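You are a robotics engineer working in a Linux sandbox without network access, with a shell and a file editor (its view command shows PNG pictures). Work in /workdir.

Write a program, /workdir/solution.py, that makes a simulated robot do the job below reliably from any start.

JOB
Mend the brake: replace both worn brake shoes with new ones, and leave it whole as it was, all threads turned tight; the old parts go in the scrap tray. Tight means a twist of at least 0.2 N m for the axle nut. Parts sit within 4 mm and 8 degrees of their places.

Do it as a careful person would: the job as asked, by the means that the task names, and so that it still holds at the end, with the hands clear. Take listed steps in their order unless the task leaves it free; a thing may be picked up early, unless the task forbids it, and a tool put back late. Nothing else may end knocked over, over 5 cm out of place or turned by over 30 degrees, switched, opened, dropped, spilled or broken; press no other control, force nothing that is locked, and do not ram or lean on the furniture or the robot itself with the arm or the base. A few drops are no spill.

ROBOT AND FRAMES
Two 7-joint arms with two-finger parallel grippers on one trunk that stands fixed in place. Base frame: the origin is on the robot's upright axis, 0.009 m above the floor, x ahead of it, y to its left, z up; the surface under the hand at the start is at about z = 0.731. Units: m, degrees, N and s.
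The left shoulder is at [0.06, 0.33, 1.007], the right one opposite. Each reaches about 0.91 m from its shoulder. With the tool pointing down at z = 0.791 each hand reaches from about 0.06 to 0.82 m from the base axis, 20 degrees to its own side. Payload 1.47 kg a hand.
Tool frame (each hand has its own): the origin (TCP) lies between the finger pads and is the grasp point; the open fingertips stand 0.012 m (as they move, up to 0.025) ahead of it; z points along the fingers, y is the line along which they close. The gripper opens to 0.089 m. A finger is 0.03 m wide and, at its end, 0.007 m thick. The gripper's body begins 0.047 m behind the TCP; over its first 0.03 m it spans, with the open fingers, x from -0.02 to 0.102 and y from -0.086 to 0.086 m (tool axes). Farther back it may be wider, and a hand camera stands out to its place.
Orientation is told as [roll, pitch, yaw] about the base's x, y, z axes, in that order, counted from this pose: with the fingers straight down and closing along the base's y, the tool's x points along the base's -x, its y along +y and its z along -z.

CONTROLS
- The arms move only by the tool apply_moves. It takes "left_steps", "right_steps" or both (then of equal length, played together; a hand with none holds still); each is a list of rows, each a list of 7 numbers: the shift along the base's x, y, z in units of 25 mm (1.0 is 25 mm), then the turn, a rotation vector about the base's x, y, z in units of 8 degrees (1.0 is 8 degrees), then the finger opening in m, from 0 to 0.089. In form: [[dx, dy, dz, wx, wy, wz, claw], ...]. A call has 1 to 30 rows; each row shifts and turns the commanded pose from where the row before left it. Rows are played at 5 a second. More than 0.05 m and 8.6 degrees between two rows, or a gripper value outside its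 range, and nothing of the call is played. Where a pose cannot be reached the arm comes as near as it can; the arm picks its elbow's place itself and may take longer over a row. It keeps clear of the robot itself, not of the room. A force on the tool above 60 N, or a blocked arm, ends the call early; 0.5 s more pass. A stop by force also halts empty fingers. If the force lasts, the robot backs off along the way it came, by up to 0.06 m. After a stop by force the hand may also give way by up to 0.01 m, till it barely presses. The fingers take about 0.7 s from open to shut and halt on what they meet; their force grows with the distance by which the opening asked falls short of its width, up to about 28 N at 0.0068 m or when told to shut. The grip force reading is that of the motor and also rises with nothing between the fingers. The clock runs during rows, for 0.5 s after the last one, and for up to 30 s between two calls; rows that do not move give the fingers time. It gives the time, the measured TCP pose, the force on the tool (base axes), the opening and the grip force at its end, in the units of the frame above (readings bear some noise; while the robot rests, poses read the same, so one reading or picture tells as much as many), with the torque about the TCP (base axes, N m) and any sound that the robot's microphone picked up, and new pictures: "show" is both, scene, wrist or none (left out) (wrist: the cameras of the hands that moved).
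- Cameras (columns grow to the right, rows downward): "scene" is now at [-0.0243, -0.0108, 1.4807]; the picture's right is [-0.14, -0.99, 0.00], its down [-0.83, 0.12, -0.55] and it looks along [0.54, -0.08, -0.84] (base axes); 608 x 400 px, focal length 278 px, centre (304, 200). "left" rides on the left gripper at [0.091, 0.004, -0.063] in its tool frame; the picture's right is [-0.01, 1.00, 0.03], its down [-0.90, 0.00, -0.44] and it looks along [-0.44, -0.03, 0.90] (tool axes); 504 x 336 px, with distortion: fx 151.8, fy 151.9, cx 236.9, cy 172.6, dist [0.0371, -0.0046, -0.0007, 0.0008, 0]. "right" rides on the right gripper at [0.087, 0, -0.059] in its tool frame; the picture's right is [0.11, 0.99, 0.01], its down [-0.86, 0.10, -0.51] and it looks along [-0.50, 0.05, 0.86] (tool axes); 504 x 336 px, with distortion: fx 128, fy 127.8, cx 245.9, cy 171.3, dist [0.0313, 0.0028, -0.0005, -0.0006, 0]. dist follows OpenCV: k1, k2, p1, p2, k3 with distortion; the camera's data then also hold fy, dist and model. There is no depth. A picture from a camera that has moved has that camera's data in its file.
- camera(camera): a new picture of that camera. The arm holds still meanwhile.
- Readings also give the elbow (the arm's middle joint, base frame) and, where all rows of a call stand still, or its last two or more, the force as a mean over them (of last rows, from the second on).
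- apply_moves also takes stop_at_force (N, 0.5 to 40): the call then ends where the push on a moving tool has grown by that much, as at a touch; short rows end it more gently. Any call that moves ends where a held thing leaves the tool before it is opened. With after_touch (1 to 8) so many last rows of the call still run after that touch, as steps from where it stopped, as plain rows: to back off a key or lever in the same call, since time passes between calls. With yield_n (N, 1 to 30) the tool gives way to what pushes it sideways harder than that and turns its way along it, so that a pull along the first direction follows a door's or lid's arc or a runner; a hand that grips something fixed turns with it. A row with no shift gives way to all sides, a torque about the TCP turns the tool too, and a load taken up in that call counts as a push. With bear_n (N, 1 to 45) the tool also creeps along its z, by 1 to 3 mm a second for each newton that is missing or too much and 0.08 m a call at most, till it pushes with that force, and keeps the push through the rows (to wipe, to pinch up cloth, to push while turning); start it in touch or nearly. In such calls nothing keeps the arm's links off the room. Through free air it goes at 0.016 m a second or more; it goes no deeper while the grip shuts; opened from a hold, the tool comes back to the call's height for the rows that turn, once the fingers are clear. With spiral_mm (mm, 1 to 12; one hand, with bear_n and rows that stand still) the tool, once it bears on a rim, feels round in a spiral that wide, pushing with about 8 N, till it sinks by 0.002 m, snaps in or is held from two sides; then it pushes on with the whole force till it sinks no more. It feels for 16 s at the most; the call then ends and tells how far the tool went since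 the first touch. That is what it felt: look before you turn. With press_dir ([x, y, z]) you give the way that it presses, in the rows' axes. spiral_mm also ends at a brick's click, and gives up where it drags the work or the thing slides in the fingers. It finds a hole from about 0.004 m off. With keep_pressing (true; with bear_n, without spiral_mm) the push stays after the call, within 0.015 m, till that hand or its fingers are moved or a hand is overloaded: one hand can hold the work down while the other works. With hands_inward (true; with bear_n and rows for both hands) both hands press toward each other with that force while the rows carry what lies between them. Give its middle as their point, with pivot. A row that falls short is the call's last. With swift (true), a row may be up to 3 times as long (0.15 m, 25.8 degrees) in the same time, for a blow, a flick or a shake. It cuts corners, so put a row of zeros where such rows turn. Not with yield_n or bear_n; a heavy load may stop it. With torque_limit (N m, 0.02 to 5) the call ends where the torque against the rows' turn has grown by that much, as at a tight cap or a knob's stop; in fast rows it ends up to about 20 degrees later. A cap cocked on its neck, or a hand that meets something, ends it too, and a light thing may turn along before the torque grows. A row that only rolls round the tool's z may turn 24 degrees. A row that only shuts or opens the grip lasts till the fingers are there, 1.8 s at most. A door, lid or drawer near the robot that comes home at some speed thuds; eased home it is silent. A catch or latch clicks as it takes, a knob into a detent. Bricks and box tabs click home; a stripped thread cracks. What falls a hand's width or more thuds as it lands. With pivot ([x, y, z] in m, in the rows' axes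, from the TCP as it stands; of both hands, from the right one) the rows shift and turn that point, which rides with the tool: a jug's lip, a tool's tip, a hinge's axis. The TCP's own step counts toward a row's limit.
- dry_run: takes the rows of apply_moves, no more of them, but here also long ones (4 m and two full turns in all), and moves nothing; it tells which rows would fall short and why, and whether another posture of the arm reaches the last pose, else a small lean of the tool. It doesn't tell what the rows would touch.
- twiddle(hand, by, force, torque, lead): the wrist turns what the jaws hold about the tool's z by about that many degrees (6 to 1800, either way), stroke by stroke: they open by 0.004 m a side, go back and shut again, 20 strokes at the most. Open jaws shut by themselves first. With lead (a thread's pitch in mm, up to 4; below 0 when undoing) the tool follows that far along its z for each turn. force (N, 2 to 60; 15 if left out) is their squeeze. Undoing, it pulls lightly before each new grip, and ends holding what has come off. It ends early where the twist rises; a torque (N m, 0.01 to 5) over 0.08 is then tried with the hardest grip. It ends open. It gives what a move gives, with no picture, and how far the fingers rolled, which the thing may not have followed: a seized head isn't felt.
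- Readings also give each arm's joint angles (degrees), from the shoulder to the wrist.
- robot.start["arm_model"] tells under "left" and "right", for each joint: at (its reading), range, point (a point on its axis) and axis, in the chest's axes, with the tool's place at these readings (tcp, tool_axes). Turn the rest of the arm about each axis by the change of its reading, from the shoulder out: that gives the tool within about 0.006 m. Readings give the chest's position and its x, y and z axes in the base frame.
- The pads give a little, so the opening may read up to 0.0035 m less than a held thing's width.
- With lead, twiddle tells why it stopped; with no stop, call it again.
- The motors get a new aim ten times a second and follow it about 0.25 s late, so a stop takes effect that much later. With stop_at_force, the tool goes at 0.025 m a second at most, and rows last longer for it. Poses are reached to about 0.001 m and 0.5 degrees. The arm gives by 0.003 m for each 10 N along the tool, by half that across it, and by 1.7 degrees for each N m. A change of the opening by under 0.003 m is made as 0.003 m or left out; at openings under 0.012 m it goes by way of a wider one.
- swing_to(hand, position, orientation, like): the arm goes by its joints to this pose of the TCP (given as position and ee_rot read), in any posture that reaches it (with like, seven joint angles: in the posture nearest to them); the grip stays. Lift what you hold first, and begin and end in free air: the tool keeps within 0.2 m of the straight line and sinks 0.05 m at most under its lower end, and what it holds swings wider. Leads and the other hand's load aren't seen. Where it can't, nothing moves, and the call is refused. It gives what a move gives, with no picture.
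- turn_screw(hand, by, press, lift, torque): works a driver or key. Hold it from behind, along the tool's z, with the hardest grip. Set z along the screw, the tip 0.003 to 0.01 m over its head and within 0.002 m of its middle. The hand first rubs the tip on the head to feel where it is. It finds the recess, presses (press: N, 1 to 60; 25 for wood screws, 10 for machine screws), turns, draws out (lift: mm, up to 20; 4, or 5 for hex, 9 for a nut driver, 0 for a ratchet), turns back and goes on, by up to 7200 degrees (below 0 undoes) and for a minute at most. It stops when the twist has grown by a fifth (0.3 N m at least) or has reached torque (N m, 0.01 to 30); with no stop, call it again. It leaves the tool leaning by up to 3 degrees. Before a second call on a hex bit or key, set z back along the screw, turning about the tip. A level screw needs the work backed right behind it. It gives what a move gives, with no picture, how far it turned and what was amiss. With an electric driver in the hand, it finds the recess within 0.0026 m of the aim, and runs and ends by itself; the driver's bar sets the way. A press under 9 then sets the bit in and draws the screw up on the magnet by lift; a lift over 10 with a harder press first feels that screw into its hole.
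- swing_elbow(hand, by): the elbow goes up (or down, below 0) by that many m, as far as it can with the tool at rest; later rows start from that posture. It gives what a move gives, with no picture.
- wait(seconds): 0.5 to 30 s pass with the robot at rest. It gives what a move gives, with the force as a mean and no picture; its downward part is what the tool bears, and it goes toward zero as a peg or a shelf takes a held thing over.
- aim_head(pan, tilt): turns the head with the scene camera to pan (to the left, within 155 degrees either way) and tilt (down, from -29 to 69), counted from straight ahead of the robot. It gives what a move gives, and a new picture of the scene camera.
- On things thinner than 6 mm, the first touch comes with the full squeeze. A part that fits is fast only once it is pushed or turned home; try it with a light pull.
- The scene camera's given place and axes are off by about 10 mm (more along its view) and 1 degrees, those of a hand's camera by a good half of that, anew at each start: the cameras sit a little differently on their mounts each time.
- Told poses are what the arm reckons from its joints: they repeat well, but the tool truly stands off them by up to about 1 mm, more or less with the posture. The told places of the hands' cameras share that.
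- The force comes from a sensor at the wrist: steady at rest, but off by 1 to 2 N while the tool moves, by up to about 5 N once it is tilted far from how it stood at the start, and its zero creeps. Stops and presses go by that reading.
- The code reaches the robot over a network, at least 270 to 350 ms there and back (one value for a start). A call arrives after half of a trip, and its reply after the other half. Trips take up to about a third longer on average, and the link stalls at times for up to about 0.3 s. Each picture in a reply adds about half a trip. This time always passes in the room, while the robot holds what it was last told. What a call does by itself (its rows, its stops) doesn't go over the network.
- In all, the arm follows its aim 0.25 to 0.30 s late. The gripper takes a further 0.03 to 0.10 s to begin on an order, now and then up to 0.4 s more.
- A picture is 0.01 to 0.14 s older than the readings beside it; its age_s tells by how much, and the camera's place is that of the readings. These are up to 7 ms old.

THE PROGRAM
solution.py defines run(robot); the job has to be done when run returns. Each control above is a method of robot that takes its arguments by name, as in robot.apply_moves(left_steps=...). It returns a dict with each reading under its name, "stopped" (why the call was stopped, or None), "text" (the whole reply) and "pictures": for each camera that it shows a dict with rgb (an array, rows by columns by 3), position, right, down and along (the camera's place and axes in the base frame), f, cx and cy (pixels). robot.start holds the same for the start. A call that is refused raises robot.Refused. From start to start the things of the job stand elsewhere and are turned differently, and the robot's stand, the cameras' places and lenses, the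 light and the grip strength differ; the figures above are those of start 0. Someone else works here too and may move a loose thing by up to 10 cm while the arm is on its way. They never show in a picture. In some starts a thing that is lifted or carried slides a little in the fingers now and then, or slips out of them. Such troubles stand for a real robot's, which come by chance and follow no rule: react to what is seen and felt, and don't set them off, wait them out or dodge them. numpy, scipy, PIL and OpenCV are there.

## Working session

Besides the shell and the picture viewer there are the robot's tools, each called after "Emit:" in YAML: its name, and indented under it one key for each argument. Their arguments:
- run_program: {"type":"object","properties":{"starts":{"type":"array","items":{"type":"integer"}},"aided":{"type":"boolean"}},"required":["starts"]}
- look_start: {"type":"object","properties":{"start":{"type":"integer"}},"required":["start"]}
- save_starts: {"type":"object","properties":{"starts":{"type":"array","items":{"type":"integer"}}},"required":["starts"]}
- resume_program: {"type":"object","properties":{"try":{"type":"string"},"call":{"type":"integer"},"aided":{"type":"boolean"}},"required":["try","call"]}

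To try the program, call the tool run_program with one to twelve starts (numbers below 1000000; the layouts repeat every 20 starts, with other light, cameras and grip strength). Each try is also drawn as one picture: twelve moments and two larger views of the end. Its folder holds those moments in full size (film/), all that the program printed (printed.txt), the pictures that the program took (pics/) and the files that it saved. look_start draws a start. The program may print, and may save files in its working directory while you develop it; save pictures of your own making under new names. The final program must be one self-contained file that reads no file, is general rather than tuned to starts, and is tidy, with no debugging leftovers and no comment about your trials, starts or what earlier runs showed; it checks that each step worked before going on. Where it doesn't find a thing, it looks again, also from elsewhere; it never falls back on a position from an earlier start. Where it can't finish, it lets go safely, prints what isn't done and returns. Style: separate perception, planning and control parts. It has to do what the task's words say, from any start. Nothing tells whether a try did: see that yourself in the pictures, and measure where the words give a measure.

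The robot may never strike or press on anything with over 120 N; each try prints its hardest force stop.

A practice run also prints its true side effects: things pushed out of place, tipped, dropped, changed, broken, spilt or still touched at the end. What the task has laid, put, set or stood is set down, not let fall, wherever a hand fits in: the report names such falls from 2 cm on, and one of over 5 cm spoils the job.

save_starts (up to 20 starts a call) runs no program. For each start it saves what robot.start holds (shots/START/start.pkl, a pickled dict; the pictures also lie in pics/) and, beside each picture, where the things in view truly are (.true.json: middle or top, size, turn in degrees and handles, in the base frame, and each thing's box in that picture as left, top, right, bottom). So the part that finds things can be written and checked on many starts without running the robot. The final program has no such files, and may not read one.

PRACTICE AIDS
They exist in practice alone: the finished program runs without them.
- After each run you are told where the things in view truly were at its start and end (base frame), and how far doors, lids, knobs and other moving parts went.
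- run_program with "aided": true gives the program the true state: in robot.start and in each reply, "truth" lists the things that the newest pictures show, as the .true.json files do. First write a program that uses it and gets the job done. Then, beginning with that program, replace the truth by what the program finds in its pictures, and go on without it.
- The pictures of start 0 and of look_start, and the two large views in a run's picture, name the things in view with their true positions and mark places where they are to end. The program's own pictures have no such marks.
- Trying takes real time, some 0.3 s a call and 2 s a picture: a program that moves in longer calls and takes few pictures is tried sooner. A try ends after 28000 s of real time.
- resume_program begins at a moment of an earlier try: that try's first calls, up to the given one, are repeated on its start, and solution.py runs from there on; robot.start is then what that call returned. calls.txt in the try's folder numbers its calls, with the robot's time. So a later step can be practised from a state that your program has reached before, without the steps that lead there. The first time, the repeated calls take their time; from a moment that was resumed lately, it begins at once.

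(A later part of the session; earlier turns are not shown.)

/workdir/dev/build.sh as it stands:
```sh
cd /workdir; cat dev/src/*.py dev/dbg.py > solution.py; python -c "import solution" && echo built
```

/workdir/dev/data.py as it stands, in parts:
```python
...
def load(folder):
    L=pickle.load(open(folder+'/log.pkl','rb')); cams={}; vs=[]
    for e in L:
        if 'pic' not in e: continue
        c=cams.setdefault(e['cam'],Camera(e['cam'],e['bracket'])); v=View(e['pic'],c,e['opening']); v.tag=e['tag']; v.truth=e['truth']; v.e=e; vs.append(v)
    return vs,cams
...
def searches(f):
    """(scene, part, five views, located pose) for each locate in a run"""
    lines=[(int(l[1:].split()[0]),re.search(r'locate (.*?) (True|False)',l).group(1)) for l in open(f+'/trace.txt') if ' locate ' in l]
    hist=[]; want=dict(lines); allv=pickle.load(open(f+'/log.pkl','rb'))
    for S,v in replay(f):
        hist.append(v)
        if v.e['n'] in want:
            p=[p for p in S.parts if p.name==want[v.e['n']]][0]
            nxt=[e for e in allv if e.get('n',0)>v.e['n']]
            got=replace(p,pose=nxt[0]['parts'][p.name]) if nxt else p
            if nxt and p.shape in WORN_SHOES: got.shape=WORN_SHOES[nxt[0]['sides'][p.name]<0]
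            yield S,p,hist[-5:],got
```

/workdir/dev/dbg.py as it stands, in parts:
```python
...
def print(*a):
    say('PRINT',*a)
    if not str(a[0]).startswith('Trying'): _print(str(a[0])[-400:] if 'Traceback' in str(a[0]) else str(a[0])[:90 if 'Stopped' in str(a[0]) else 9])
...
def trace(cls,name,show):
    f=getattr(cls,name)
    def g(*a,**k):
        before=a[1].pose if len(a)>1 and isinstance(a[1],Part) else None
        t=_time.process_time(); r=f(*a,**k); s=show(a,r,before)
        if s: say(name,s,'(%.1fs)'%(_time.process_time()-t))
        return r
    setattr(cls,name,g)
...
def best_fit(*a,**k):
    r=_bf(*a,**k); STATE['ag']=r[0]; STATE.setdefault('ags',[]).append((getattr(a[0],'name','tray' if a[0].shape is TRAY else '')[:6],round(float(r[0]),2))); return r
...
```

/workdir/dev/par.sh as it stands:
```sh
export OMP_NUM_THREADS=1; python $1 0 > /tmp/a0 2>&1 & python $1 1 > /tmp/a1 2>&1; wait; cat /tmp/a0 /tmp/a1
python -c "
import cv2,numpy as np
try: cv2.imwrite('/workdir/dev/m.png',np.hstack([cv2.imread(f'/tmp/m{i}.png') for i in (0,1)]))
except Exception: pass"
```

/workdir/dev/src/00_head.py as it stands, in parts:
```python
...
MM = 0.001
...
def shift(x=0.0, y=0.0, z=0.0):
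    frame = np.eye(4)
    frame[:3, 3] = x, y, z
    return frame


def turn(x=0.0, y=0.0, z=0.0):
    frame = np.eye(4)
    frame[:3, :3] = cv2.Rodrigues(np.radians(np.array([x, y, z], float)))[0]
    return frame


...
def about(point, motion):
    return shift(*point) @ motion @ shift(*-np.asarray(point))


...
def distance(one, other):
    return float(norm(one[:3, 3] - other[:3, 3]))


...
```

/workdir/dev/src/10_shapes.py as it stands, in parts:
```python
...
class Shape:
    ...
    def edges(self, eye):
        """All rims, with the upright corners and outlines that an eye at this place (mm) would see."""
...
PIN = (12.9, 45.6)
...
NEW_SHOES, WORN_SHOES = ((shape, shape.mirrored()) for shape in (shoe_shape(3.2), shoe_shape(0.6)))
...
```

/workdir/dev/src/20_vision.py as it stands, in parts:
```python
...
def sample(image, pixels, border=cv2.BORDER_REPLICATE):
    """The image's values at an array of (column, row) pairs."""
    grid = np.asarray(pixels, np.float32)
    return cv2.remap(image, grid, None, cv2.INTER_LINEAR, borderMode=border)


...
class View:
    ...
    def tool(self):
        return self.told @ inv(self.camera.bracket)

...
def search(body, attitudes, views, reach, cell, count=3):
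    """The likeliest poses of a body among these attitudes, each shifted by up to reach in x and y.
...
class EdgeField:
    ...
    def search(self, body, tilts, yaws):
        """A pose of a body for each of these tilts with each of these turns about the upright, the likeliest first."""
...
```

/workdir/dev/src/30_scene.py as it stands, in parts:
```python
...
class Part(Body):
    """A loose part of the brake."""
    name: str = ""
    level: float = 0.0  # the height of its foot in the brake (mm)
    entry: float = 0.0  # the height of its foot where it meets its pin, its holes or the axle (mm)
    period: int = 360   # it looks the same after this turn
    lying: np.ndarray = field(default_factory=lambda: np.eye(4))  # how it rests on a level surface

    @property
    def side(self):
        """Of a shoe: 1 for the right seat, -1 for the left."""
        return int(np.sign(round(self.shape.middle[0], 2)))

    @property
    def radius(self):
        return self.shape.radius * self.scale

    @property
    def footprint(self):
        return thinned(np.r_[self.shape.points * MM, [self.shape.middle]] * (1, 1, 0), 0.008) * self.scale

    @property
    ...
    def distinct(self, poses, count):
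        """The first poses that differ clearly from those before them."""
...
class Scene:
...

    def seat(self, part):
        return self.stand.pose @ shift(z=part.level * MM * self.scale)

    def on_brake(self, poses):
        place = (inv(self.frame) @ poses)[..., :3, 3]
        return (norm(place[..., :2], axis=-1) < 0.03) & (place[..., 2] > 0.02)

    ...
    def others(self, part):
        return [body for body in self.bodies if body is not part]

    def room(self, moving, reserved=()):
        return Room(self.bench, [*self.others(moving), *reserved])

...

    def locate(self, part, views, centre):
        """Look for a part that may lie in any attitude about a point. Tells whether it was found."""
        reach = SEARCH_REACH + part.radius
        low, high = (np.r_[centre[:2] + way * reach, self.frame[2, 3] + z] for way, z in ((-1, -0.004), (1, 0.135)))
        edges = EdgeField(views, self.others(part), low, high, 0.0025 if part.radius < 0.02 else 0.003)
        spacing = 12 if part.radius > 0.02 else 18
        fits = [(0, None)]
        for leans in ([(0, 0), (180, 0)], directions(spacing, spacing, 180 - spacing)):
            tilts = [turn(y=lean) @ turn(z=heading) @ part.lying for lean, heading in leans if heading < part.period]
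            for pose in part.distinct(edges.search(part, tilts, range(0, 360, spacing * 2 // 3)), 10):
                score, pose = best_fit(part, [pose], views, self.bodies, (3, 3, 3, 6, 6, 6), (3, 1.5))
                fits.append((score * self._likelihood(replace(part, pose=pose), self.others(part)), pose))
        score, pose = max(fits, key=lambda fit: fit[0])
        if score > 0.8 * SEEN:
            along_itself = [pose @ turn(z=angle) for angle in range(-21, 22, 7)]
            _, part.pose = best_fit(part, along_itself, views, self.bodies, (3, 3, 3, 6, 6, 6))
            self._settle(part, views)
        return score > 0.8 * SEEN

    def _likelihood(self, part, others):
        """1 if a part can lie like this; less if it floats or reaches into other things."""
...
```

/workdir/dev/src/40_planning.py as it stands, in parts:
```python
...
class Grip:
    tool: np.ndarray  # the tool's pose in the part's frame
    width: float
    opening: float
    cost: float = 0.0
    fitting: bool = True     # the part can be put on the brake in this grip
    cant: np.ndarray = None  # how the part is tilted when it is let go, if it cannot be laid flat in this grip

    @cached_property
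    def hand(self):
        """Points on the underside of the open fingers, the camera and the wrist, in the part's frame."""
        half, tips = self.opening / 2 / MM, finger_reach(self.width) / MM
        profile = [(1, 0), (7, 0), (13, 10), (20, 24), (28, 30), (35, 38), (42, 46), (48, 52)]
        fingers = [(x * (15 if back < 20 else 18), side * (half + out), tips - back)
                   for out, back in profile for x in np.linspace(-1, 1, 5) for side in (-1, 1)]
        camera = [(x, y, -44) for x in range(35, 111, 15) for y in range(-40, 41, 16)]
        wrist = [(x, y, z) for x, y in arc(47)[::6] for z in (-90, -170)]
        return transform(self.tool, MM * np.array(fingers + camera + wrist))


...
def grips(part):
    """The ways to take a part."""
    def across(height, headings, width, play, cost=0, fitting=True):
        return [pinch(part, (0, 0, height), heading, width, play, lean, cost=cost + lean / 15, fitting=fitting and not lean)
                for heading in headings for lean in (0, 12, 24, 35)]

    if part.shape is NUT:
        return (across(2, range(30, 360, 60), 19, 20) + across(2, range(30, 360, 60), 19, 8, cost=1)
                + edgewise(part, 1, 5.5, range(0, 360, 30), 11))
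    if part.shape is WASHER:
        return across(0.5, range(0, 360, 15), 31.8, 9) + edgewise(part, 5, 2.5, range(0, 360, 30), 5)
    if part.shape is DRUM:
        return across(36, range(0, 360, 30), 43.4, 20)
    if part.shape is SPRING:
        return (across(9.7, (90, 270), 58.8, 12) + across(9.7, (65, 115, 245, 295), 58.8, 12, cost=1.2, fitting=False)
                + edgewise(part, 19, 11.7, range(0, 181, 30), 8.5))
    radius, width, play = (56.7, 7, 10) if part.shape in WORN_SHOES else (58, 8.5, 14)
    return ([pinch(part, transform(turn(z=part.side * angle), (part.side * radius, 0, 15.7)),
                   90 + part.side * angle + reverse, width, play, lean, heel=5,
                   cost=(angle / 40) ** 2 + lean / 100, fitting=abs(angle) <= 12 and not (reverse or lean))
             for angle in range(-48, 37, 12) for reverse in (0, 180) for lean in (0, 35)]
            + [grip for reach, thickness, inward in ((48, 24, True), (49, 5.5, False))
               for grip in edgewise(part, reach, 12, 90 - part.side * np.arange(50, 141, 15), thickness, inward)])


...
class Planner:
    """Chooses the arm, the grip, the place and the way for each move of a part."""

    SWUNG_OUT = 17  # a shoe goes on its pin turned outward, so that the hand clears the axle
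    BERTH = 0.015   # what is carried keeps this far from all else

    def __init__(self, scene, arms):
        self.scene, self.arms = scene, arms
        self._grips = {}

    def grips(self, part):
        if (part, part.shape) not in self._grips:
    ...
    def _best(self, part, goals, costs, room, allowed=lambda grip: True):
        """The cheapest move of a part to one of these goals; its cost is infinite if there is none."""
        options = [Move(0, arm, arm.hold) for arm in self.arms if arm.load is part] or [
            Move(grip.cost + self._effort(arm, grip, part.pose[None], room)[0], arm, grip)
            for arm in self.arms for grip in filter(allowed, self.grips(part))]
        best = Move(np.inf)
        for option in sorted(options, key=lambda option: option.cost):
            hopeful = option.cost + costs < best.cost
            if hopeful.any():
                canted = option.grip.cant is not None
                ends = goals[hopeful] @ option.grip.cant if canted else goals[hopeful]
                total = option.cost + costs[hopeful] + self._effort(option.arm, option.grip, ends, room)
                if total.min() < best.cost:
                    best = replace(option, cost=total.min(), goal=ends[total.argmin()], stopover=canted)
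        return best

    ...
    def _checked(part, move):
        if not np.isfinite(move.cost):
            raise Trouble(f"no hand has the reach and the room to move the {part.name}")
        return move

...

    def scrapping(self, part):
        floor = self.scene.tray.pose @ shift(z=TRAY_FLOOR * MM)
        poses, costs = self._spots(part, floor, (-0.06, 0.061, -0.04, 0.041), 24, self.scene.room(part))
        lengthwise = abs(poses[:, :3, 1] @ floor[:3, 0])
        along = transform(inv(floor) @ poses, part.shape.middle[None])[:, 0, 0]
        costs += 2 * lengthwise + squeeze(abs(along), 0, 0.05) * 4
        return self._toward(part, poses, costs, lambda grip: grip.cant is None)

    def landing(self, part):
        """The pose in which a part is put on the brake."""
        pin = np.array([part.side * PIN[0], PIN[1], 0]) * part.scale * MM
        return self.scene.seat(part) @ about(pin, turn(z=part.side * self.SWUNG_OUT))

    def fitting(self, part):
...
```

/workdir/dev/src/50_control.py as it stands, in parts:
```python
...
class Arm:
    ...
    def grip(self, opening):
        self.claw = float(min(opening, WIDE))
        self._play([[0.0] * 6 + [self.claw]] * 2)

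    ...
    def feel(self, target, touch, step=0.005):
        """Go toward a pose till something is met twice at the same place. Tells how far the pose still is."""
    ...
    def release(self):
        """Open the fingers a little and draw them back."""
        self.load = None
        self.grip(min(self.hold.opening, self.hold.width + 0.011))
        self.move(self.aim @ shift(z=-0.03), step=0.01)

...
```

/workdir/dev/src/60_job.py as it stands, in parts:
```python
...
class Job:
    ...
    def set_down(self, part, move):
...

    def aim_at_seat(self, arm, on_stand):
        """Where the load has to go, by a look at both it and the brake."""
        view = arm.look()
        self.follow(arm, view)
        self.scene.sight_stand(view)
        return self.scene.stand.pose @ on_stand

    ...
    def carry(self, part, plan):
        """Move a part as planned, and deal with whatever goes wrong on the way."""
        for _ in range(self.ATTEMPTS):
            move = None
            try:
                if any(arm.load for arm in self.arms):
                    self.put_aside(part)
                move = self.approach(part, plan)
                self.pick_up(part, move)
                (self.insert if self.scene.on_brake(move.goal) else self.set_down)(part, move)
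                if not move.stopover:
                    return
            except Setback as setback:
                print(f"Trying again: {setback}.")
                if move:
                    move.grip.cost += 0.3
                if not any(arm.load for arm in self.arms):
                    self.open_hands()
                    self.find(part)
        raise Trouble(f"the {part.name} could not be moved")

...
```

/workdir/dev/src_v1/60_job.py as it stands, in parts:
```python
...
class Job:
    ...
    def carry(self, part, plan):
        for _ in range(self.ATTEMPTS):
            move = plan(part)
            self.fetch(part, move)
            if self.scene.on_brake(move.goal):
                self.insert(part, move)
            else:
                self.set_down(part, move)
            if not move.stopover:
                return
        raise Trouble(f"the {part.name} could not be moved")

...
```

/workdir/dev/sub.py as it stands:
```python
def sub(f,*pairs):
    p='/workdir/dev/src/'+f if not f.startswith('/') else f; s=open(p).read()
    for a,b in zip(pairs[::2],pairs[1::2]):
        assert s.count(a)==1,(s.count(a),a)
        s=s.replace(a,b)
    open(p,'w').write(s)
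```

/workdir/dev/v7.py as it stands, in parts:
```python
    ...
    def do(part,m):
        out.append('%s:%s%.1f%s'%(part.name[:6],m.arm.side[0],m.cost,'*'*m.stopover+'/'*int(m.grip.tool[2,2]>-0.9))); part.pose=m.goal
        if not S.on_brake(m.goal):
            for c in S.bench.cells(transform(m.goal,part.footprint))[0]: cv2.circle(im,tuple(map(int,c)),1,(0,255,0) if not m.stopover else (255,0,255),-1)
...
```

```bash
cd /workdir/dev; cat v7.py; python - <<'EOF'
from sub import sub
sub('40_planning.py','''    def scrapping(self, part):
        floor''','''    def scrapping(self, part):
        """A move of a worn shoe to the tray; from its seat it is only swung out at first."""
        if distance(part.pose, self.scene.seat(part)) < 0.006:
            move = self._best(part, self.landing(part)[None], np.zeros(1), self.scene.room(part), lambda grip: grip.flat)
            return self._checked(part, replace(move, stopover=True))
        floor''','''lambda grip: grip.cant is None)''','''lambda grip: grip.flat)''','''    @cached_property
    def hand(self):''','''    @property
    def flat(self):
        return self.cant is None

    @cached_property
    def hand(self):''','''                canted = option.grip.cant is not None
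                ends = goals[hopeful] @ option.grip.cant if canted else goals[hopeful]
''','''                ends = goals[hopeful] if option.grip.flat else goals[hopeful] @ option.grip.cant
''','stopover=canted)','stopover=not option.grip.flat)','(56.7, 7, 10)','(58, 7, 10)','lean / 100','lean / 25',
'a shoe goes on its pin turned outward, so that the hand clears the axle','a shoe goes on and off its pin turned outward, so that an upright hand clears the axle',
'''    radius, width, play = (58, 7, 10) if part.shape in WORN_SHOES else (58, 8.5, 14)
''','''    width, play = (7, 10) if part.shape in WORN_SHOES else (8.5, 14)
''','(part.side * radius, 0, 15.7)','(part.side * 58, 0, 15.7)')
sub('60_job.py','''                (self.insert if self.scene.on_brake(move.goal) else self.set_down)(part, move)
''','''                if self.scene.on_brake(move.goal):
                    (self.swing_out if move.stopover else self.insert)(part, move)
                else:
                    self.set_down(part, move)
''','''    def aim_at_seat(self''','''    def swing_out(self, shoe, move):
        move.arm.feel(move.goal @ inv(self.scene.seat(shoe)) @ move.arm.aim, 15, 0.003)
        move.arm.release()
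        shoe.pose = move.goal

    def aim_at_seat(self''')
EOF
```

```text
# dry planning of the whole job on the surveyed layouts
from data import *
import types
ims=[]
def fake_arms(s):
    st=pickle.load(open(f'/workdir/shots/{s}/start.pkl','rb'))
    return [types.SimpleNamespace(side=k,kinematics=Kinematics(st,k),load=None,resting=False) for k in ('left','right')]
for s in range(int(sys.argv[1]),20,2):
    vs,b=calibrated(s); t=time.time(); S=Scene(b); M=[v for v in vs if v.tag=='map']
    ok=S.find_nut(vs[3:7]); n=tr(vs,'axle nut')[0]
    S.find_tray(vs[1:3]); S.find_new_shoes(M); S.bench.survey(vs[1:],[b],S.bodies)
    0 and print(s,'nut',ok,(S.nut.middle-n['centre'])*1000,'%.1f'%((bearing(S.nut.pose[:3,0])-n['yaw']+30)%60-30),[round(distance(a.pose,c.pose)*1000) for a,c in zip(S.new_shoes,things(s,b))],'%.1fs'%(time.time()-t))
    P=Planner(S,fake_arms(s)); im=draw_bench(S.bench,vs[0],str(s))[::-1].copy(); out=[]; t=time.time()
    def do(part,m):
        out.append('%s:%s%.1f%s'%(part.name[:6],m.arm.side[0],m.cost,'*'*m.stopover+'/'*int(m.grip.tool[2,2]>-0.9))); part.pose=m.goal
        if not S.on_brake(m.goal):
            for c in S.bench.cells(transform(m.goal,part.footprint))[0]: cv2.circle(im,tuple(map(int,c)),1,(0,255,0) if not m.stopover else (255,0,255),-1)
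    try:
        [P.sounding(a) for a in P.arms]
        for p in S.parts[:4]: do(p,P.parking(p))
        for p in S.worn_shoes[::-1]: do(p,P.scrapping(p))
        for p in S.new_shoes+S.parts[3::-1]:
            for i in range(3):
                m=P.fitting(p); do(p,m)
                if not m.stopover: break
            if p.side: out.append('shut:'+P.shutting(p)[0].side[0]); p.pose=S.seat(p)
    except Trouble as e: out.append(str(e))
    print(s,*out,'%.1fs'%(time.time()-t)); ims.append(im[::-1])
sheet(ims,2,f'/tmp/m{sys.argv[1]}.png')
```

```bash
cd /workdir/dev; python - <<'EOF'
from sub import sub
sub('/workdir/dev/v7.py','''        for p in S.worn_shoes[::-1]: do(p,P.scrapping(p))
''','''        for p in S.worn_shoes[::-1]:
            for i in range(4):
                m=P.scrapping(p); do(p,m)
                if not m.stopover: break
''',"    print(s,*out,","    print(s,*[o for o in out if len(sys.argv)>2 or 'worn' in o or ' the ' in o],")
EOF
time bash par.sh v7.py
```

```text
0 worn l:l2.1*/ worn l:r0.7 worn r:l2.1*/ worn r:l0.5 10.0s
2 worn l:l2.1*/ worn l:l0.6 worn r:l2.1*/ worn r:l0.5 10.2s
4 worn l:l2.1*/ worn l:l0.6 worn r:l2.1*/ worn r:l0.4 11.4s
6 worn l:l2.2*/ worn l:l0.7 worn r:l2.1*/ worn r:l0.7 9.6s
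8 worn l:l2.1*/ worn l:l0.6 worn r:l2.1*/ worn r:l1.7 12.2s
10 worn l:l2.1*/ worn l:l0.6 worn r:l2.1*/ worn r:l0.7 9.9s
12 worn l:l2.2*/ worn l:l0.7 worn r:l2.1*/ worn r:l0.7 10.0s
14 worn l:l2.1*/ worn l:l0.6 worn r:l2.1*/ worn r:l0.8 9.0s
16 worn l:l2.2*/ worn l:l0.8 worn r:l2.1*/ worn r:l0.5 11.0s
18 worn l:l2.1*/ worn l:l0.5 worn r:l2.1*/ worn r:l2.1/ 11.1s
1 worn l:l2.1*/ worn l:l0.7 worn r:l2.1*/ worn r:l0.5 9.6s
3 worn l:l2.2*/ worn l:l1.0 worn r:l2.1*/ worn r:l0.8 10.5s
5 worn l:l2.2*/ worn l:r0.7 worn r:l2.1*/ worn r:l0.7 11.2s
7 worn l:l2.1*/ worn l:l0.6 worn r:l2.1*/ worn r:l0.9 9.1s
9 worn l:l2.2*/ worn l:l0.5 worn r:l2.1*/ worn r:l0.5 10.0s
11 worn l:l2.1*/ worn l:l0.4 worn r:l2.1*/ worn r:r0.4 8.8s
13 worn l:l2.2*/ worn l:l0.8 worn r:l2.1*/ worn r:l1.0 10.8s
15 worn l:l2.1*/ worn l:l0.5 worn r:l2.1*/ worn r:l0.6 10.3s
17 worn l:l2.2*/ worn l:l0.9 worn r:l2.1*/ worn r:l1.0 9.1s
19 worn l:l2.2*/ worn l:l0.9 worn r:l2.1*/ worn r:l0.7 9.7s
real	6m0.817s
user	11m6.637s
sys	0m4.900s
```

```bash
cd /workdir/dev; python - <<'EOF'
from sub import sub
sub('30_scene.py','''    def seat(self, part):
        return self.stand.pose @ shift(z=part.level * MM * self.scale)
''','''    def seat(self, part, swung=0):
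        """A part's place in the brake; for a shoe also swung out about its pin by an angle."""
        pin = np.array([part.side * PIN[0], PIN[1], 0]) * self.scale * MM
        return self.stand.pose @ shift(z=part.level * MM * self.scale) @ about(pin, turn(z=part.side * swung))
''','''    def locate(self, part, views, centre):
        """Look for a part that may lie in any attitude about a point. Tells whether it was found."""
''','''    def _guesses(self, part, views, centre):
        """Poses that a part which may lie in any attitude about a point could have."""
''','''        fits = [(0, None)]
        for leans''','''        poses = [part.pose, *(self.seat(part, swung) for swung in (range(0, 33, 8) if part.side else [0]))]
        for leans''','''            for pose in part.distinct(edges.search(part, tilts, range(0, 360, spacing * 2 // 3)), 10):
                score, pose = best_fit(part, [pose], views, self.bodies, (3, 3, 3, 6, 6, 6), (3, 1.5))
                fits.append((score * self._likelihood(replace(part, pose=pose), self.others(part)), pose))
''','''            poses += part.distinct(edges.search(part, tilts, range(0, 360, spacing * 2 // 3)), 10)
        return poses

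    def locate(self, part, views, centre):
        """Look for a part that may lie in any attitude about a point. Tells whether it was found."""
        fits = []
        for pose in self._guesses(part, views, centre):
            score, pose = best_fit(part, [pose], views, self.bodies, (3, 3, 3, 6, 6, 6), (3, 1.5))
            fits.append((score * self._likelihood(replace(part, pose=pose), self.others(part)), pose))
''')
sub('40_planning.py','''        pin = np.array([part.side * PIN[0], PIN[1], 0]) * part.scale * MM
        return self.scene.seat(part) @ about(pin, turn(z=part.side * self.SWUNG_OUT))
''','''        return self.scene.seat(part, self.SWUNG_OUT)
''')
EOF
bash build.sh; grep -n "def off" -A4 dbg.py | head; python - <<'EOF'
import pickle
L=pickle.load(open('/workdir/runs/026_start7/log.pkl','rb'))
for e in L:
    if e.get('n',0)>165 and e.get('truth'):
        print([t for t in e['truth'] if 'worn' in t['name']]); break
EOF
```

```text
built
42:def off(part):
43-    ts=[t for t in STATE['truth'] if t['name']==(TRUE.get(part.name) or TRUE[part.name.split()[0]])]
44-    c=transform(part.placing,{'washer':(0,0,2.5),'axle nut':(0,0,5.5),'drum':(0,0,31.2),'return spring':(0,-4.7,8)}.get(part.name) or (part.side*(32 if 'new' in part.name else 30.7),0,12))
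45-    if not ts: return ''
46-    t=min(ts,key=lambda t:norm(c-t['centre'])); return 'err %s yaw %.0f/%s tilt %.0f/%s'%((c-t['centre'])*1000,bearing(part.pose[:3,0]),t.get('yaw'),np.degrees(np.arccos(np.clip(part.pose[2,2],-1,1))),t.get('tilt'))
[{'name': 'worn brake shoe', 'centre': [0.556, 0.026, 0.776], 'size': [0.059, 0.113, 0.023], 'yaw': -103.0, 'tilt': 0, 'foot_top_z': [0.764, 0.788]}, {'name': 'worn brake shoe', 'centre': [0.585, 0.202, 0.765], 'size': [0.059, 0.113, 0.023], 'yaw': 175.0, 'tilt': 90, 'foot_top_z': [0.735, 0.794]}]
```

```bash
cd /workdir/dev; cat > d1.py <<'EOF'
# dump refined candidates for every five-view search in the logs (for the sought part and two others)
from data import *
import os,random
os.makedirs('cache/loc',exist_ok=True)
fs=[f for f in sorted(glob.glob('/workdir/runs/0[2-9]*_start*')) if f.split('/')[-1]>='025' and os.path.exists(f+'/trace.txt') and ' locate ' in open(f+'/trace.txt').read()]
for f in fs[int(sys.argv[1])::2] if len(sys.argv)>1 else fs:
    for k,(S,p,views,got) in enumerate(searches(f)):
        n=views[-1].e['n']; rnd=random.Random(n)
        centre=np.mean([v.tool[:3,3] for v in views],0)
        for q in [p]+rnd.sample([q for q in S.parts if q is not p],1):
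            name='cache/loc/%s_%d_%s.pkl'%(f.split('/')[-1],n,q.name.replace(' ','-'))
            if os.path.exists(name) or k>7: continue
            keep=p.pose,p.shape,q.pose
            if q is not p: p.pose,p.shape=got.pose,got.shape; q.pose=shift(z=1)@q.pose
            t=time.time()
            G=S._guesses(q,views,centre)
            fits=[best_fit(q,[g],views,S.bodies,(3,3,3,6,6,6),(3,1.5)) for g in G]
            q.pose=keep[2]; p.pose,p.shape=keep[:2]
            pickle.dump(dict(f=f,n=n,name=q.name,own=q is p,fits=fits,centre=centre),open(name,'wb')); print(name,'%.0fs'%(time.time()-t),flush=True)
EOF
(OMP_NUM_THREADS=1 nice -n 19 python d1.py > /tmp/d1.log 2>&1 &)
```

```text
(no output)
```

Emit:
run_program:
  starts: [21,23,24,25,34,20,28,29,30,33,35,36]
  aided: true

```text
start 21: the program ran to its end; ended at 4399 s after 798 calls; force stops 0; side effects: none; picture: runs/029_start21/film.png
truly, at the start (base frame, m): new brake shoe middle [0.562, -0.285, 0.756], turned -84.0 degrees; new brake shoe middle [0.393, -0.12, 0.756], turned -82.0 degrees; ribbed alloy drum middle [0.508, -0.027, 0.81], turned -95.0 degrees; axle washer middle [0.508, -0.027, 0.844], turned -95.0 degrees; axle nut middle [0.508, -0.027, 0.854], turned 36.0 degrees; scrap top [0.519, 0.182, 0.748], turned -109.0 degrees; cylinder barrel middle [0.379, -0.347, 0.784], turned -92.0 degrees; scrap tray middle [0.519, 0.182, 0.759], turned -109.0 degrees; cylinder head middle [0.504, -0.462, 0.766], turned -115.0 degrees; dowel pin middle [0.376, -0.513, 0.768], turned -95.0 degrees; head washer middle [0.326, -0.509, 0.776], turned -95.0 degrees
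truly, at the end (base frame, m): ribbed alloy drum middle [0.508, -0.026, 0.81], turned -104.0 degrees; axle washer middle [0.508, -0.026, 0.844], turned -70.0 degrees; axle nut middle [0.508, -0.027, 0.852], turned -131.0 degrees; worn brake shoe middle [0.534, 0.231, 0.76], turned -109.0 degrees; worn brake shoe middle [0.508, 0.143, 0.76], turned -111.0 degrees; scrap top [0.519, 0.182, 0.748], turned -109.0 degrees; head washer middle [0.326, -0.509, 0.776], turned -95.0 degrees; head washer middle [0.321, -0.557, 0.776], turned -95.0 degrees; head washer middle [0.317, -0.604, 0.776], turned -95.0 degrees; spark plug middle [0.367, -0.609, 0.787], turned -95.0 degrees; cylinder barrel middle [0.379, -0.347, 0.784], turned -92.0 degrees; cylinder head middle [0.504, -0.462, 0.766], turned -115.0 degrees; reed valve middle [0.358, -0.705, 0.766], turned -95.0 degrees
[94 380s] SETBACK the washer slipped out of the fingers
[253 722s] SETBACK the new right shoe is not where it was
[288 847s] SETBACK the new right shoe slipped out of the fingers
[478 1730s] SETBACK the axle nut does not run down its thread till it is tight
[514 2065s] SETBACK the axle nut does not come off
[549 2359s] SETBACK the axle nut does not come off
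[581 2673s] SETBACK the axle nut does not come off
[616 2977s] SETBACK the axle nut does not come off
[650 3192s] SETBACK the axle nut does not come off
[682 3482s] SETBACK the axle nut does not come off
[714 3757s] SETBACK the axle nut does not come off
[746 4042s] SETBACK the axle nut does not come off
[782 4363s] SETBACK the axle nut does not come off
Stopped: the axle nut could not be moved. Not done: fit and tighten the nut; see that both

start 23: the program ran to its end; ended at 1298 s after 403 calls; force stops 0; side effects: none; picture: runs/029_start23/film.png
truly, at the start (base frame, m): new brake shoe middle [0.406, -0.155, 0.759], turned -119.0 degrees; new brake shoe middle [0.471, -0.047, 0.759], turned -70.0 degrees; ribbed alloy drum middle [0.546, 0.099, 0.812], turned -89.0 degrees; axle washer middle [0.546, 0.099, 0.845], turned -89.0 degrees; axle nut middle [0.546, 0.099, 0.854], turned 44.0 degrees; scrap top [0.52, 0.312, 0.751], turned -100.0 degrees; scrap tray middle [0.52, 0.312, 0.761], turned -100.0 degrees; cylinder barrel middle [0.446, -0.278, 0.788], turned -64.0 degrees
truly, at the end (base frame, m): ribbed alloy drum middle [0.546, 0.099, 0.812], turned -90.0 degrees; axle washer middle [0.546, 0.099, 0.845], turned 0.0 degrees; axle nut middle [0.546, 0.099, 0.852], turned -104.0 degrees; worn brake shoe middle [0.511, 0.263, 0.763], turned 77.0 degrees; worn brake shoe middle [0.526, 0.352, 0.763], turned 75.0 degrees; scrap top [0.52, 0.312, 0.751], turned -100.0 degrees; head washer middle [0.416, -0.496, 0.779], turned -89.0 degrees; head washer middle [0.415, -0.448, 0.779], turned -89.0 degrees; head washer middle [0.415, -0.4, 0.779], turned -89.0 degrees; spark plug middle [0.466, -0.495, 0.79], turned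 -89.0 degrees; dowel pin middle [0.465, -0.447, 0.771], turned -89.0 degrees; reed valve middle [0.467, -0.591, 0.769], turned -89.0 degrees; cylinder barrel middle [0.446, -0.278, 0.788], turned -64.0 degrees; scrap tray middle [0.52, 0.312, 0.761], turned -100.0 degrees
The brake

start 24: the program ran to its end; ended at 1239 s after 408 calls; force stops 0; side effects: none; picture: runs/029_start24/film.png
truly, at the start (base frame, m): new brake shoe middle [0.457, -0.208, 0.752], turned 76.0 degrees; new brake shoe middle [0.603, -0.104, 0.752], turned -65.0 degrees; ribbed alloy drum middle [0.576, 0.042, 0.807], turned -94.0 degrees; axle washer middle [0.576, 0.042, 0.84], turned -94.0 degrees; axle nut middle [0.576, 0.042, 0.852], turned -80.0 degrees; scrap top [0.587, 0.241, 0.745], turned -91.0 degrees; cylinder barrel middle [0.454, -0.335, 0.783], turned -94.0 degrees; head washer middle [0.406, -0.444, 0.772], turned -94.0 degrees; cylinder head middle [0.652, -0.319, 0.763], turned -135.0 degrees; dowel pin middle [0.456, -0.448, 0.765], turned -94.0 degrees; scrap tray middle [0.587, 0.241, 0.756], turned -91.0 degrees; head washer middle [0.403, -0.492, 0.772], turned -94.0 degrees; dowel pin middle [0.452, -0.496, 0.765], turned -94.0 degrees
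truly, at the end (base frame, m): ribbed alloy drum middle [0.576, 0.043, 0.807], turned -94.0 degrees; axle washer middle [0.576, 0.043, 0.84], turned -64.0 degrees; axle nut middle [0.576, 0.042, 0.848], turned -35.0 degrees; worn brake shoe middle [0.59, 0.292, 0.757], turned 87.0 degrees; worn brake shoe middle [0.585, 0.19, 0.757], turned 85.0 degrees; scrap top [0.587, 0.241, 0.745], turned -91.0 degrees; head washer middle [0.403, -0.492, 0.772], turned -94.0 degrees; head washer middle [0.399, -0.54, 0.772], turned -94.0 degrees; head washer middle [0.406, -0.444, 0.772], turned -94.0 degrees; spark plug middle [0.449, -0.544, 0.783], turned -94.0 degrees; dowel pin middle [0.452, -0.496, 0.765], turned -94.0 degrees; dowel pin middle [0.456, -0.448, 0.765], turned -94.0 degrees; cylinder barrel middle [0.454, -0.335, 0.783], turned -94.0 degrees; reed valve middle [0.443, -0.639, 0.763], turned -94.0 degrees
The brake

start 25: the program ran to its end; ended at 1295 s after 408 calls; force stops 0; side effects: none; picture: runs/029_start25/film.png
truly, at the start (base frame, m): new brake shoe middle [0.481, -0.27, 0.745], turned 139.0 degrees; new brake shoe middle [0.462, -0.156, 0.745], turned -95.0 degrees; ribbed alloy drum middle [0.48, -0.046, 0.796], turned -99.0 degrees; axle washer middle [0.48, -0.046, 0.827], turned -99.0 degrees; axle nut middle [0.48, -0.046, 0.836], turned -124.0 degrees; scrap top [0.498, 0.154, 0.737], turned -107.0 degrees; scrap tray middle [0.498, 0.154, 0.747], turned -107.0 degrees; cylinder barrel middle [0.358, -0.43, 0.772], turned -64.0 degrees
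truly, at the end (base frame, m): ribbed alloy drum middle [0.48, -0.046, 0.796], turned -99.0 degrees; axle washer middle [0.48, -0.045, 0.827], turned -136.0 degrees; axle nut middle [0.48, -0.046, 0.835], turned -25.0 degrees; worn brake shoe middle [0.484, 0.104, 0.749], turned -113.0 degrees; worn brake shoe middle [0.514, 0.2, 0.749], turned 81.0 degrees; scrap top [0.498, 0.154, 0.737], turned -107.0 degrees; head washer middle [0.271, -0.517, 0.765], turned -99.0 degrees; cylinder barrel middle [0.358, -0.43, 0.772], turned -64.0 degrees; head washer middle [0.264, -0.564, 0.765], turned -99.0 degrees; spark plug middle [0.306, -0.619, 0.776], turned -99.0 degrees; head washer middle [0.257, -0.612, 0.765], turned -99.0 degrees; cylinder head middle [0.502, -0.444, 0.756], turned -85.0 degrees; reed valve middle [0.292, -0.714, 0.756], turned -99.0 degrees
[341 990s] SETBACK the washer slipped out of the fingers
The brake

start 34: the program ran to its end; ended at 1392 s after 416 calls; force stops 0; side effects: none; picture: runs/029_start34/film.png
truly, at the start (base frame, m): new brake shoe middle [0.48, -0.248, 0.754], turned -90.0 degrees; new brake shoe middle [0.425, -0.14, 0.754], turned -68.0 degrees; ribbed alloy drum middle [0.452, 0.007, 0.809], turned -89.0 degrees; axle washer middle [0.452, 0.007, 0.842], turned -89.0 degrees; axle nut middle [0.452, 0.007, 0.852], turned -3.0 degrees; scrap top [0.441, 0.219, 0.746], turned -92.0 degrees; scrap tray middle [0.441, 0.219, 0.756], turned -92.0 degrees; cylinder barrel middle [0.328, -0.385, 0.782], turned -85.0 degrees; cylinder head middle [0.484, -0.404, 0.764], turned -104.0 degrees; brake leaflet middle [0.761, 0.072, 0.885], turned -94.0 degrees; dowel pin middle [0.373, -0.492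, 0.766], turned -89.0 degrees; head washer middle [0.323, -0.492, 0.774], turned -89.0 degrees
truly, at the end (base frame, m): ribbed alloy drum middle [0.451, 0.006, 0.809], turned 90.0 degrees; axle washer middle [0.452, 0.007, 0.842], turned -59.0 degrees; axle nut middle [0.452, 0.007, 0.85], turned -107.0 degrees; worn brake shoe middle [0.443, 0.27, 0.758], turned -88.0 degrees; worn brake shoe middle [0.439, 0.17, 0.758], turned 90.0 degrees; scrap top [0.441, 0.219, 0.746], turned -92.0 degrees; head washer middle [0.323, -0.492, 0.774], turned -89.0 degrees; head washer middle [0.324, -0.54, 0.774], turned -89.0 degrees; cylinder barrel middle [0.328, -0.385, 0.782], turned -85.0 degrees; head washer middle [0.325, -0.588, 0.774], turned -89.0 degrees; spark plug middle [0.375, -0.588, 0.785], turned -89.0 degrees; reed valve middle [0.377, -0.684, 0.764], turned -89.0 degrees; cylinder head middle [0.484, -0.404, 0.764], turned -104.0 degrees
[305 914s] SETBACK the drum is not where it was
The brake

start 20: the program ran to its end; ended at 1384 s after 436 calls; force stops 0; side effects: none; picture: runs/029_start20/film.png
truly, at the start (base frame, m): new brake shoe middle [0.349, -0.26, 0.743], turned -124.0 degrees; new brake shoe middle [0.379, -0.156, 0.743], turned -112.0 degrees; ribbed alloy drum middle [0.483, 0.0, 0.797], turned -92.0 degrees; axle washer middle [0.483, 0.0, 0.83], turned -92.0 degrees; axle nut middle [0.483, 0.0, 0.84], turned 61.0 degrees; scrap top [0.485, 0.204, 0.735], turned -104.0 degrees; scrap tray middle [0.485, 0.204, 0.744], turned -104.0 degrees; cylinder barrel middle [0.336, -0.381, 0.77], turned -101.0 degrees; cylinder head middle [0.513, -0.348, 0.753], turned -82.0 degrees; dowel pin middle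 [0.383, -0.494, 0.755], turned -92.0 degrees; head washer middle [0.333, -0.493, 0.762], turned -92.0 degrees; brake leaflet middle [0.748, -0.123, 0.863], turned -79.0 degrees; dowel pin middle [0.382, -0.542, 0.755], turned -92.0 degrees; head washer middle [0.332, -0.541, 0.762], turned -92.0 degrees
truly, at the end (base frame, m): ribbed alloy drum middle [0.483, 0.001, 0.797], turned -92.0 degrees; axle washer middle [0.483, 0.0, 0.83], turned -1.0 degrees; axle nut middle [0.483, 0.0, 0.838], turned 114.0 degrees; worn brake shoe middle [0.497, 0.254, 0.746], turned -107.0 degrees; worn brake shoe middle [0.479, 0.166, 0.746], turned -108.0 degrees; scrap top [0.485, 0.204, 0.735], turned -104.0 degrees; head washer middle [0.333, -0.493, 0.762], turned -92.0 degrees; head washer middle [0.332, -0.541, 0.762], turned -92.0 degrees; cylinder barrel middle [0.336, -0.381, 0.77], turned -101.0 degrees; head washer middle [0.33, -0.589, 0.762], turned -92.0 degrees; spark plug middle [0.38, -0.59, 0.773], turned -92.0 degrees; reed valve middle [0.378, -0.686, 0.753], turned -92.0 degrees; cylinder head middle [0.513, -0.348, 0.753], turned -82.0 degrees
[378 1079s] SETBACK the axle nut is not where it was
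The brake

start 28: the program ran to its end; ended at 2492 s after 903 calls; force stops 0; side effects: none; picture: runs/029_start28/film.png
truly, at the start (base frame, m): new brake shoe middle [0.641, -0.199, 0.756], turned -83.0 degrees; new brake shoe middle [0.659, -0.059, 0.756], turned -93.0 degrees; ribbed alloy drum middle [0.655, 0.073, 0.81], turned -75.0 degrees; axle washer middle [0.655, 0.073, 0.844], turned -75.0 degrees; axle nut middle [0.655, 0.073, 0.855], turned -110.0 degrees; scrap top [0.612, 0.273, 0.748], turned -63.0 degrees; scrap tray middle [0.612, 0.273, 0.757], turned -63.0 degrees; cylinder barrel middle [0.63, -0.344, 0.781], turned -71.0 degrees
truly, at the end (base frame, m): ribbed alloy drum middle [0.655, 0.073, 0.81], turned -77.0 degrees; axle washer middle [0.654, 0.073, 0.844], turned -45.0 degrees; axle nut middle [0.655, 0.073, 0.852], turned -19.0 degrees; worn brake shoe middle [0.593, 0.305, 0.76], turned -62.0 degrees; worn brake shoe middle [0.635, 0.226, 0.76], turned 118.0 degrees; scrap top [0.612, 0.273, 0.748], turned -63.0 degrees
[442 1168s] SETBACK the washer does not go into its place
[520 1325s] SETBACK the washer does not go into its place
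[594 1464s] SETBACK the washer does not go into its place
[648 1588s] SETBACK the fingers met something beside the axle nut
[670 1634s] SETBACK the fingers met something beside the axle nut
[692 1689s] SETBACK the fingers met something beside the axle nut
[714 1739s] SETBACK the fingers met something beside the axle nut
[736 1784s] SETBACK the fingers met something beside the axle nut
[758 1837s] SETBACK the fingers met something beside the axle nut
[780 1887s] SETBACK the fingers met something beside the axle nut
[802 1938s] SETBACK the fingers met something beside the axle nut
[824 1982s] SETBACK the fingers met something beside the axle nut
The brake

start 29: the program ran to its end; ended at 1362 s after 425 calls; force stops 0; side effects: none; picture: runs/029_start29/film.png
truly, at the start (base frame, m): new brake shoe middle [0.532, -0.266, 0.748], turned 76.0 degrees; new brake shoe middle [0.31, -0.119, 0.748], turned -65.0 degrees; ribbed alloy drum middle [0.401, -0.002, 0.8], turned -91.0 degrees; axle washer middle [0.401, -0.002, 0.833], turned -91.0 degrees; axle nut middle [0.401, -0.002, 0.842], turned 44.0 degrees; scrap top [0.396, 0.218, 0.741], turned -91.0 degrees; scrap tray middle [0.396, 0.218, 0.75], turned -91.0 degrees; brake leaflet middle [0.683, 0.045, 0.864], turned -81.0 degrees; cylinder barrel middle [0.275, -0.378, 0.777], turned -71.0 degrees; cylinder head middle [0.512, -0.424, 0.759], turned -66.0 degrees; dowel pin middle [0.31, -0.498, 0.761], turned -91.0 degrees; head washer middle [0.26, -0.497, 0.769], turned -91.0 degrees
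truly, at the end (base frame, m): ribbed alloy drum middle [0.401, -0.002, 0.8], turned -91.0 degrees; axle washer middle [0.401, -0.001, 0.833], turned -60.0 degrees; axle nut middle [0.401, -0.002, 0.84], turned 122.0 degrees; worn brake shoe middle [0.404, 0.265, 0.752], turned 104.0 degrees; worn brake shoe middle [0.397, 0.171, 0.752], turned -92.0 degrees; scrap top [0.396, 0.218, 0.741], turned -91.0 degrees; head washer middle [0.26, -0.497, 0.769], turned -91.0 degrees; head washer middle [0.259, -0.545, 0.769], turned -91.0 degrees; cylinder barrel middle [0.275, -0.378, 0.777], turned -71.0 degrees; spark plug middle [0.309, -0.594, 0.78], turned -91.0 degrees; head washer middle [0.259, -0.593, 0.769], turned -91.0 degrees; reed valve middle [0.308, -0.69, 0.759], turned -91.0 degrees; cylinder head middle [0.512, -0.424, 0.759], turned -66.0 degrees
truly, parts that move: light switch rocker turns from -7 (shut) to 7 (open) degrees: 7 at the start, 7 to 7 on the way, 7 at the end
[238 726s] SETBACK the new right shoe is not where it was
The brake

start 30: the program ran to its end; ended at 1238 s after 402 calls; force stops 0; side effects: none; picture: runs/029_start30/film.png
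truly, at the start (base frame, m): new brake shoe middle [0.676, -0.208, 0.742], turned 10.0 degrees; new brake shoe middle [0.585, -0.107, 0.742], turned -64.0 degrees; ribbed alloy drum middle [0.609, 0.016, 0.796], turned -75.0 degrees; axle washer middle [0.609, 0.016, 0.829], turned -75.0 degrees; axle nut middle [0.609, 0.016, 0.84], turned -84.0 degrees; scrap top [0.568, 0.218, 0.735], turned -73.0 degrees; scrap tray middle [0.568, 0.218, 0.745], turned -73.0 degrees
truly, at the end (base frame, m): ribbed alloy drum middle [0.609, 0.016, 0.796], turned -76.0 degrees; axle washer middle [0.609, 0.015, 0.829], turned -46.0 degrees; axle nut middle [0.609, 0.016, 0.837], turned 124.0 degrees; worn brake shoe middle [0.553, 0.265, 0.747], turned -75.0 degrees; worn brake shoe middle [0.58, 0.17, 0.747], turned 104.0 degrees; scrap top [0.568, 0.218, 0.735], turned -73.0 degrees
The brake

start 33: the program ran to its end; ended at 1212 s after 391 calls; force stops 0; side effects: none; picture: runs/029_start33/film.png
truly, at the start (base frame, m): new brake shoe middle [0.438, -0.237, 0.754], turned 64.0 degrees; new brake shoe middle [0.605, -0.101, 0.754], turned -75.0 degrees; ribbed alloy drum middle [0.538, -0.002, 0.805], turned -82.0 degrees; axle washer middle [0.538, -0.002, 0.836], turned -82.0 degrees; axle nut middle [0.538, -0.002, 0.845], turned -98.0 degrees; scrap top [0.517, 0.199, 0.746], turned -73.0 degrees; cylinder barrel middle [0.529, -0.363, 0.785], turned -112.0 degrees; scrap tray middle [0.517, 0.199, 0.756], turned -73.0 degrees
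truly, at the end (base frame, m): ribbed alloy drum middle [0.538, -0.002, 0.805], turned -82.0 degrees; axle washer middle [0.537, -0.002, 0.836], turned -53.0 degrees; axle nut middle [0.538, -0.002, 0.843], turned 117.0 degrees; worn brake shoe middle [0.528, 0.161, 0.758], turned -82.0 degrees; worn brake shoe middle [0.504, 0.249, 0.758], turned -68.0 degrees; scrap top [0.517, 0.199, 0.746], turned -73.0 degrees; head washer middle [0.472, -0.513, 0.774], turned -82.0 degrees; head washer middle [0.478, -0.561, 0.774], turned -82.0 degrees; head washer middle [0.485, -0.609, 0.774], turned -82.0 degrees; dowel pin middle [0.521, -0.507, 0.767], turned -82.0 degrees; dowel pin middle [0.528, -0.554, 0.767], turned -82.0 degrees; cylinder barrel middle [0.529, -0.363, 0.785], turned -112.0 degrees; spark plug middle [0.534, -0.602, 0.785], turned -82.0 degrees
The brake

start 35: the program ran to its end; ended at 1304 s after 440 calls; force stops 0; side effects: none; picture: runs/029_start35/film.png
truly, at the start (base frame, m): new brake shoe middle [0.643, -0.228, 0.757], turned -69.0 degrees; new brake shoe middle [0.593, -0.114, 0.757], turned -72.0 degrees; ribbed alloy drum middle [0.581, 0.011, 0.811], turned -79.0 degrees; axle washer middle [0.581, 0.011, 0.845], turned -79.0 degrees; axle nut middle [0.581, 0.011, 0.855], turned -137.0 degrees; scrap top [0.537, 0.211, 0.749], turned -80.0 degrees; scrap tray middle [0.537, 0.211, 0.758], turned -80.0 degrees; cylinder barrel middle [0.554, -0.34, 0.786], turned -38.0 degrees
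truly, at the end (base frame, m): ribbed alloy drum middle [0.581, 0.011, 0.811], turned -80.0 degrees; axle washer middle [0.581, 0.011, 0.845], turned 10.0 degrees; axle nut middle [0.581, 0.011, 0.852], turned 4.0 degrees; worn brake shoe middle [0.527, 0.258, 0.761], turned -78.0 degrees; worn brake shoe middle [0.544, 0.16, 0.761], turned 101.0 degrees; scrap top [0.537, 0.211, 0.749], turned -80.0 degrees; head washer middle [0.548, -0.55, 0.777], turned -79.0 degrees; head washer middle [0.557, -0.598, 0.777], turned -79.0 degrees; cylinder barrel middle [0.554, -0.34, 0.786], turned -38.0 degrees
[213 608s] SETBACK the new right shoe is not where it was
The brake

start 36: the program ran to its end; ended at 1229 s after 399 calls; force stops 0; side effects: none; picture: runs/029_start36/film.png
truly, at the start (base frame, m): new brake shoe middle [0.589, -0.192, 0.759], turned 100.0 degrees; new brake shoe middle [0.631, -0.068, 0.759], turned -67.0 degrees; ribbed alloy drum middle [0.559, 0.043, 0.81], turned -75.0 degrees; axle washer middle [0.559, 0.043, 0.842], turned -75.0 degrees; axle nut middle [0.559, 0.043, 0.851], turned -53.0 degrees; scrap top [0.511, 0.245, 0.752], turned -72.0 degrees; scrap tray middle [0.511, 0.245, 0.763], turned -72.0 degrees; cylinder barrel middle [0.552, -0.332, 0.789], turned -93.0 degrees
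truly, at the end (base frame, m): ribbed alloy drum middle [0.559, 0.044, 0.81], turned -75.0 degrees; axle washer middle [0.56, 0.043, 0.842], turned 13.0 degrees; axle nut middle [0.559, 0.043, 0.849], turned 0.0 degrees; worn brake shoe middle [0.494, 0.293, 0.763], turned -74.0 degrees; worn brake shoe middle [0.516, 0.195, 0.763], turned 104.0 degrees; scrap top [0.511, 0.245, 0.752], turned -72.0 degrees; head washer middle [0.553, -0.472, 0.779], turned -75.0 degrees; head washer middle [0.565, -0.518, 0.779], turned -75.0 degrees; head washer middle [0.577, -0.565, 0.779], turned -75.0 degrees; cylinder barrel middle [0.552, -0.332, 0.789], turned -93.0 degrees
The brake
```

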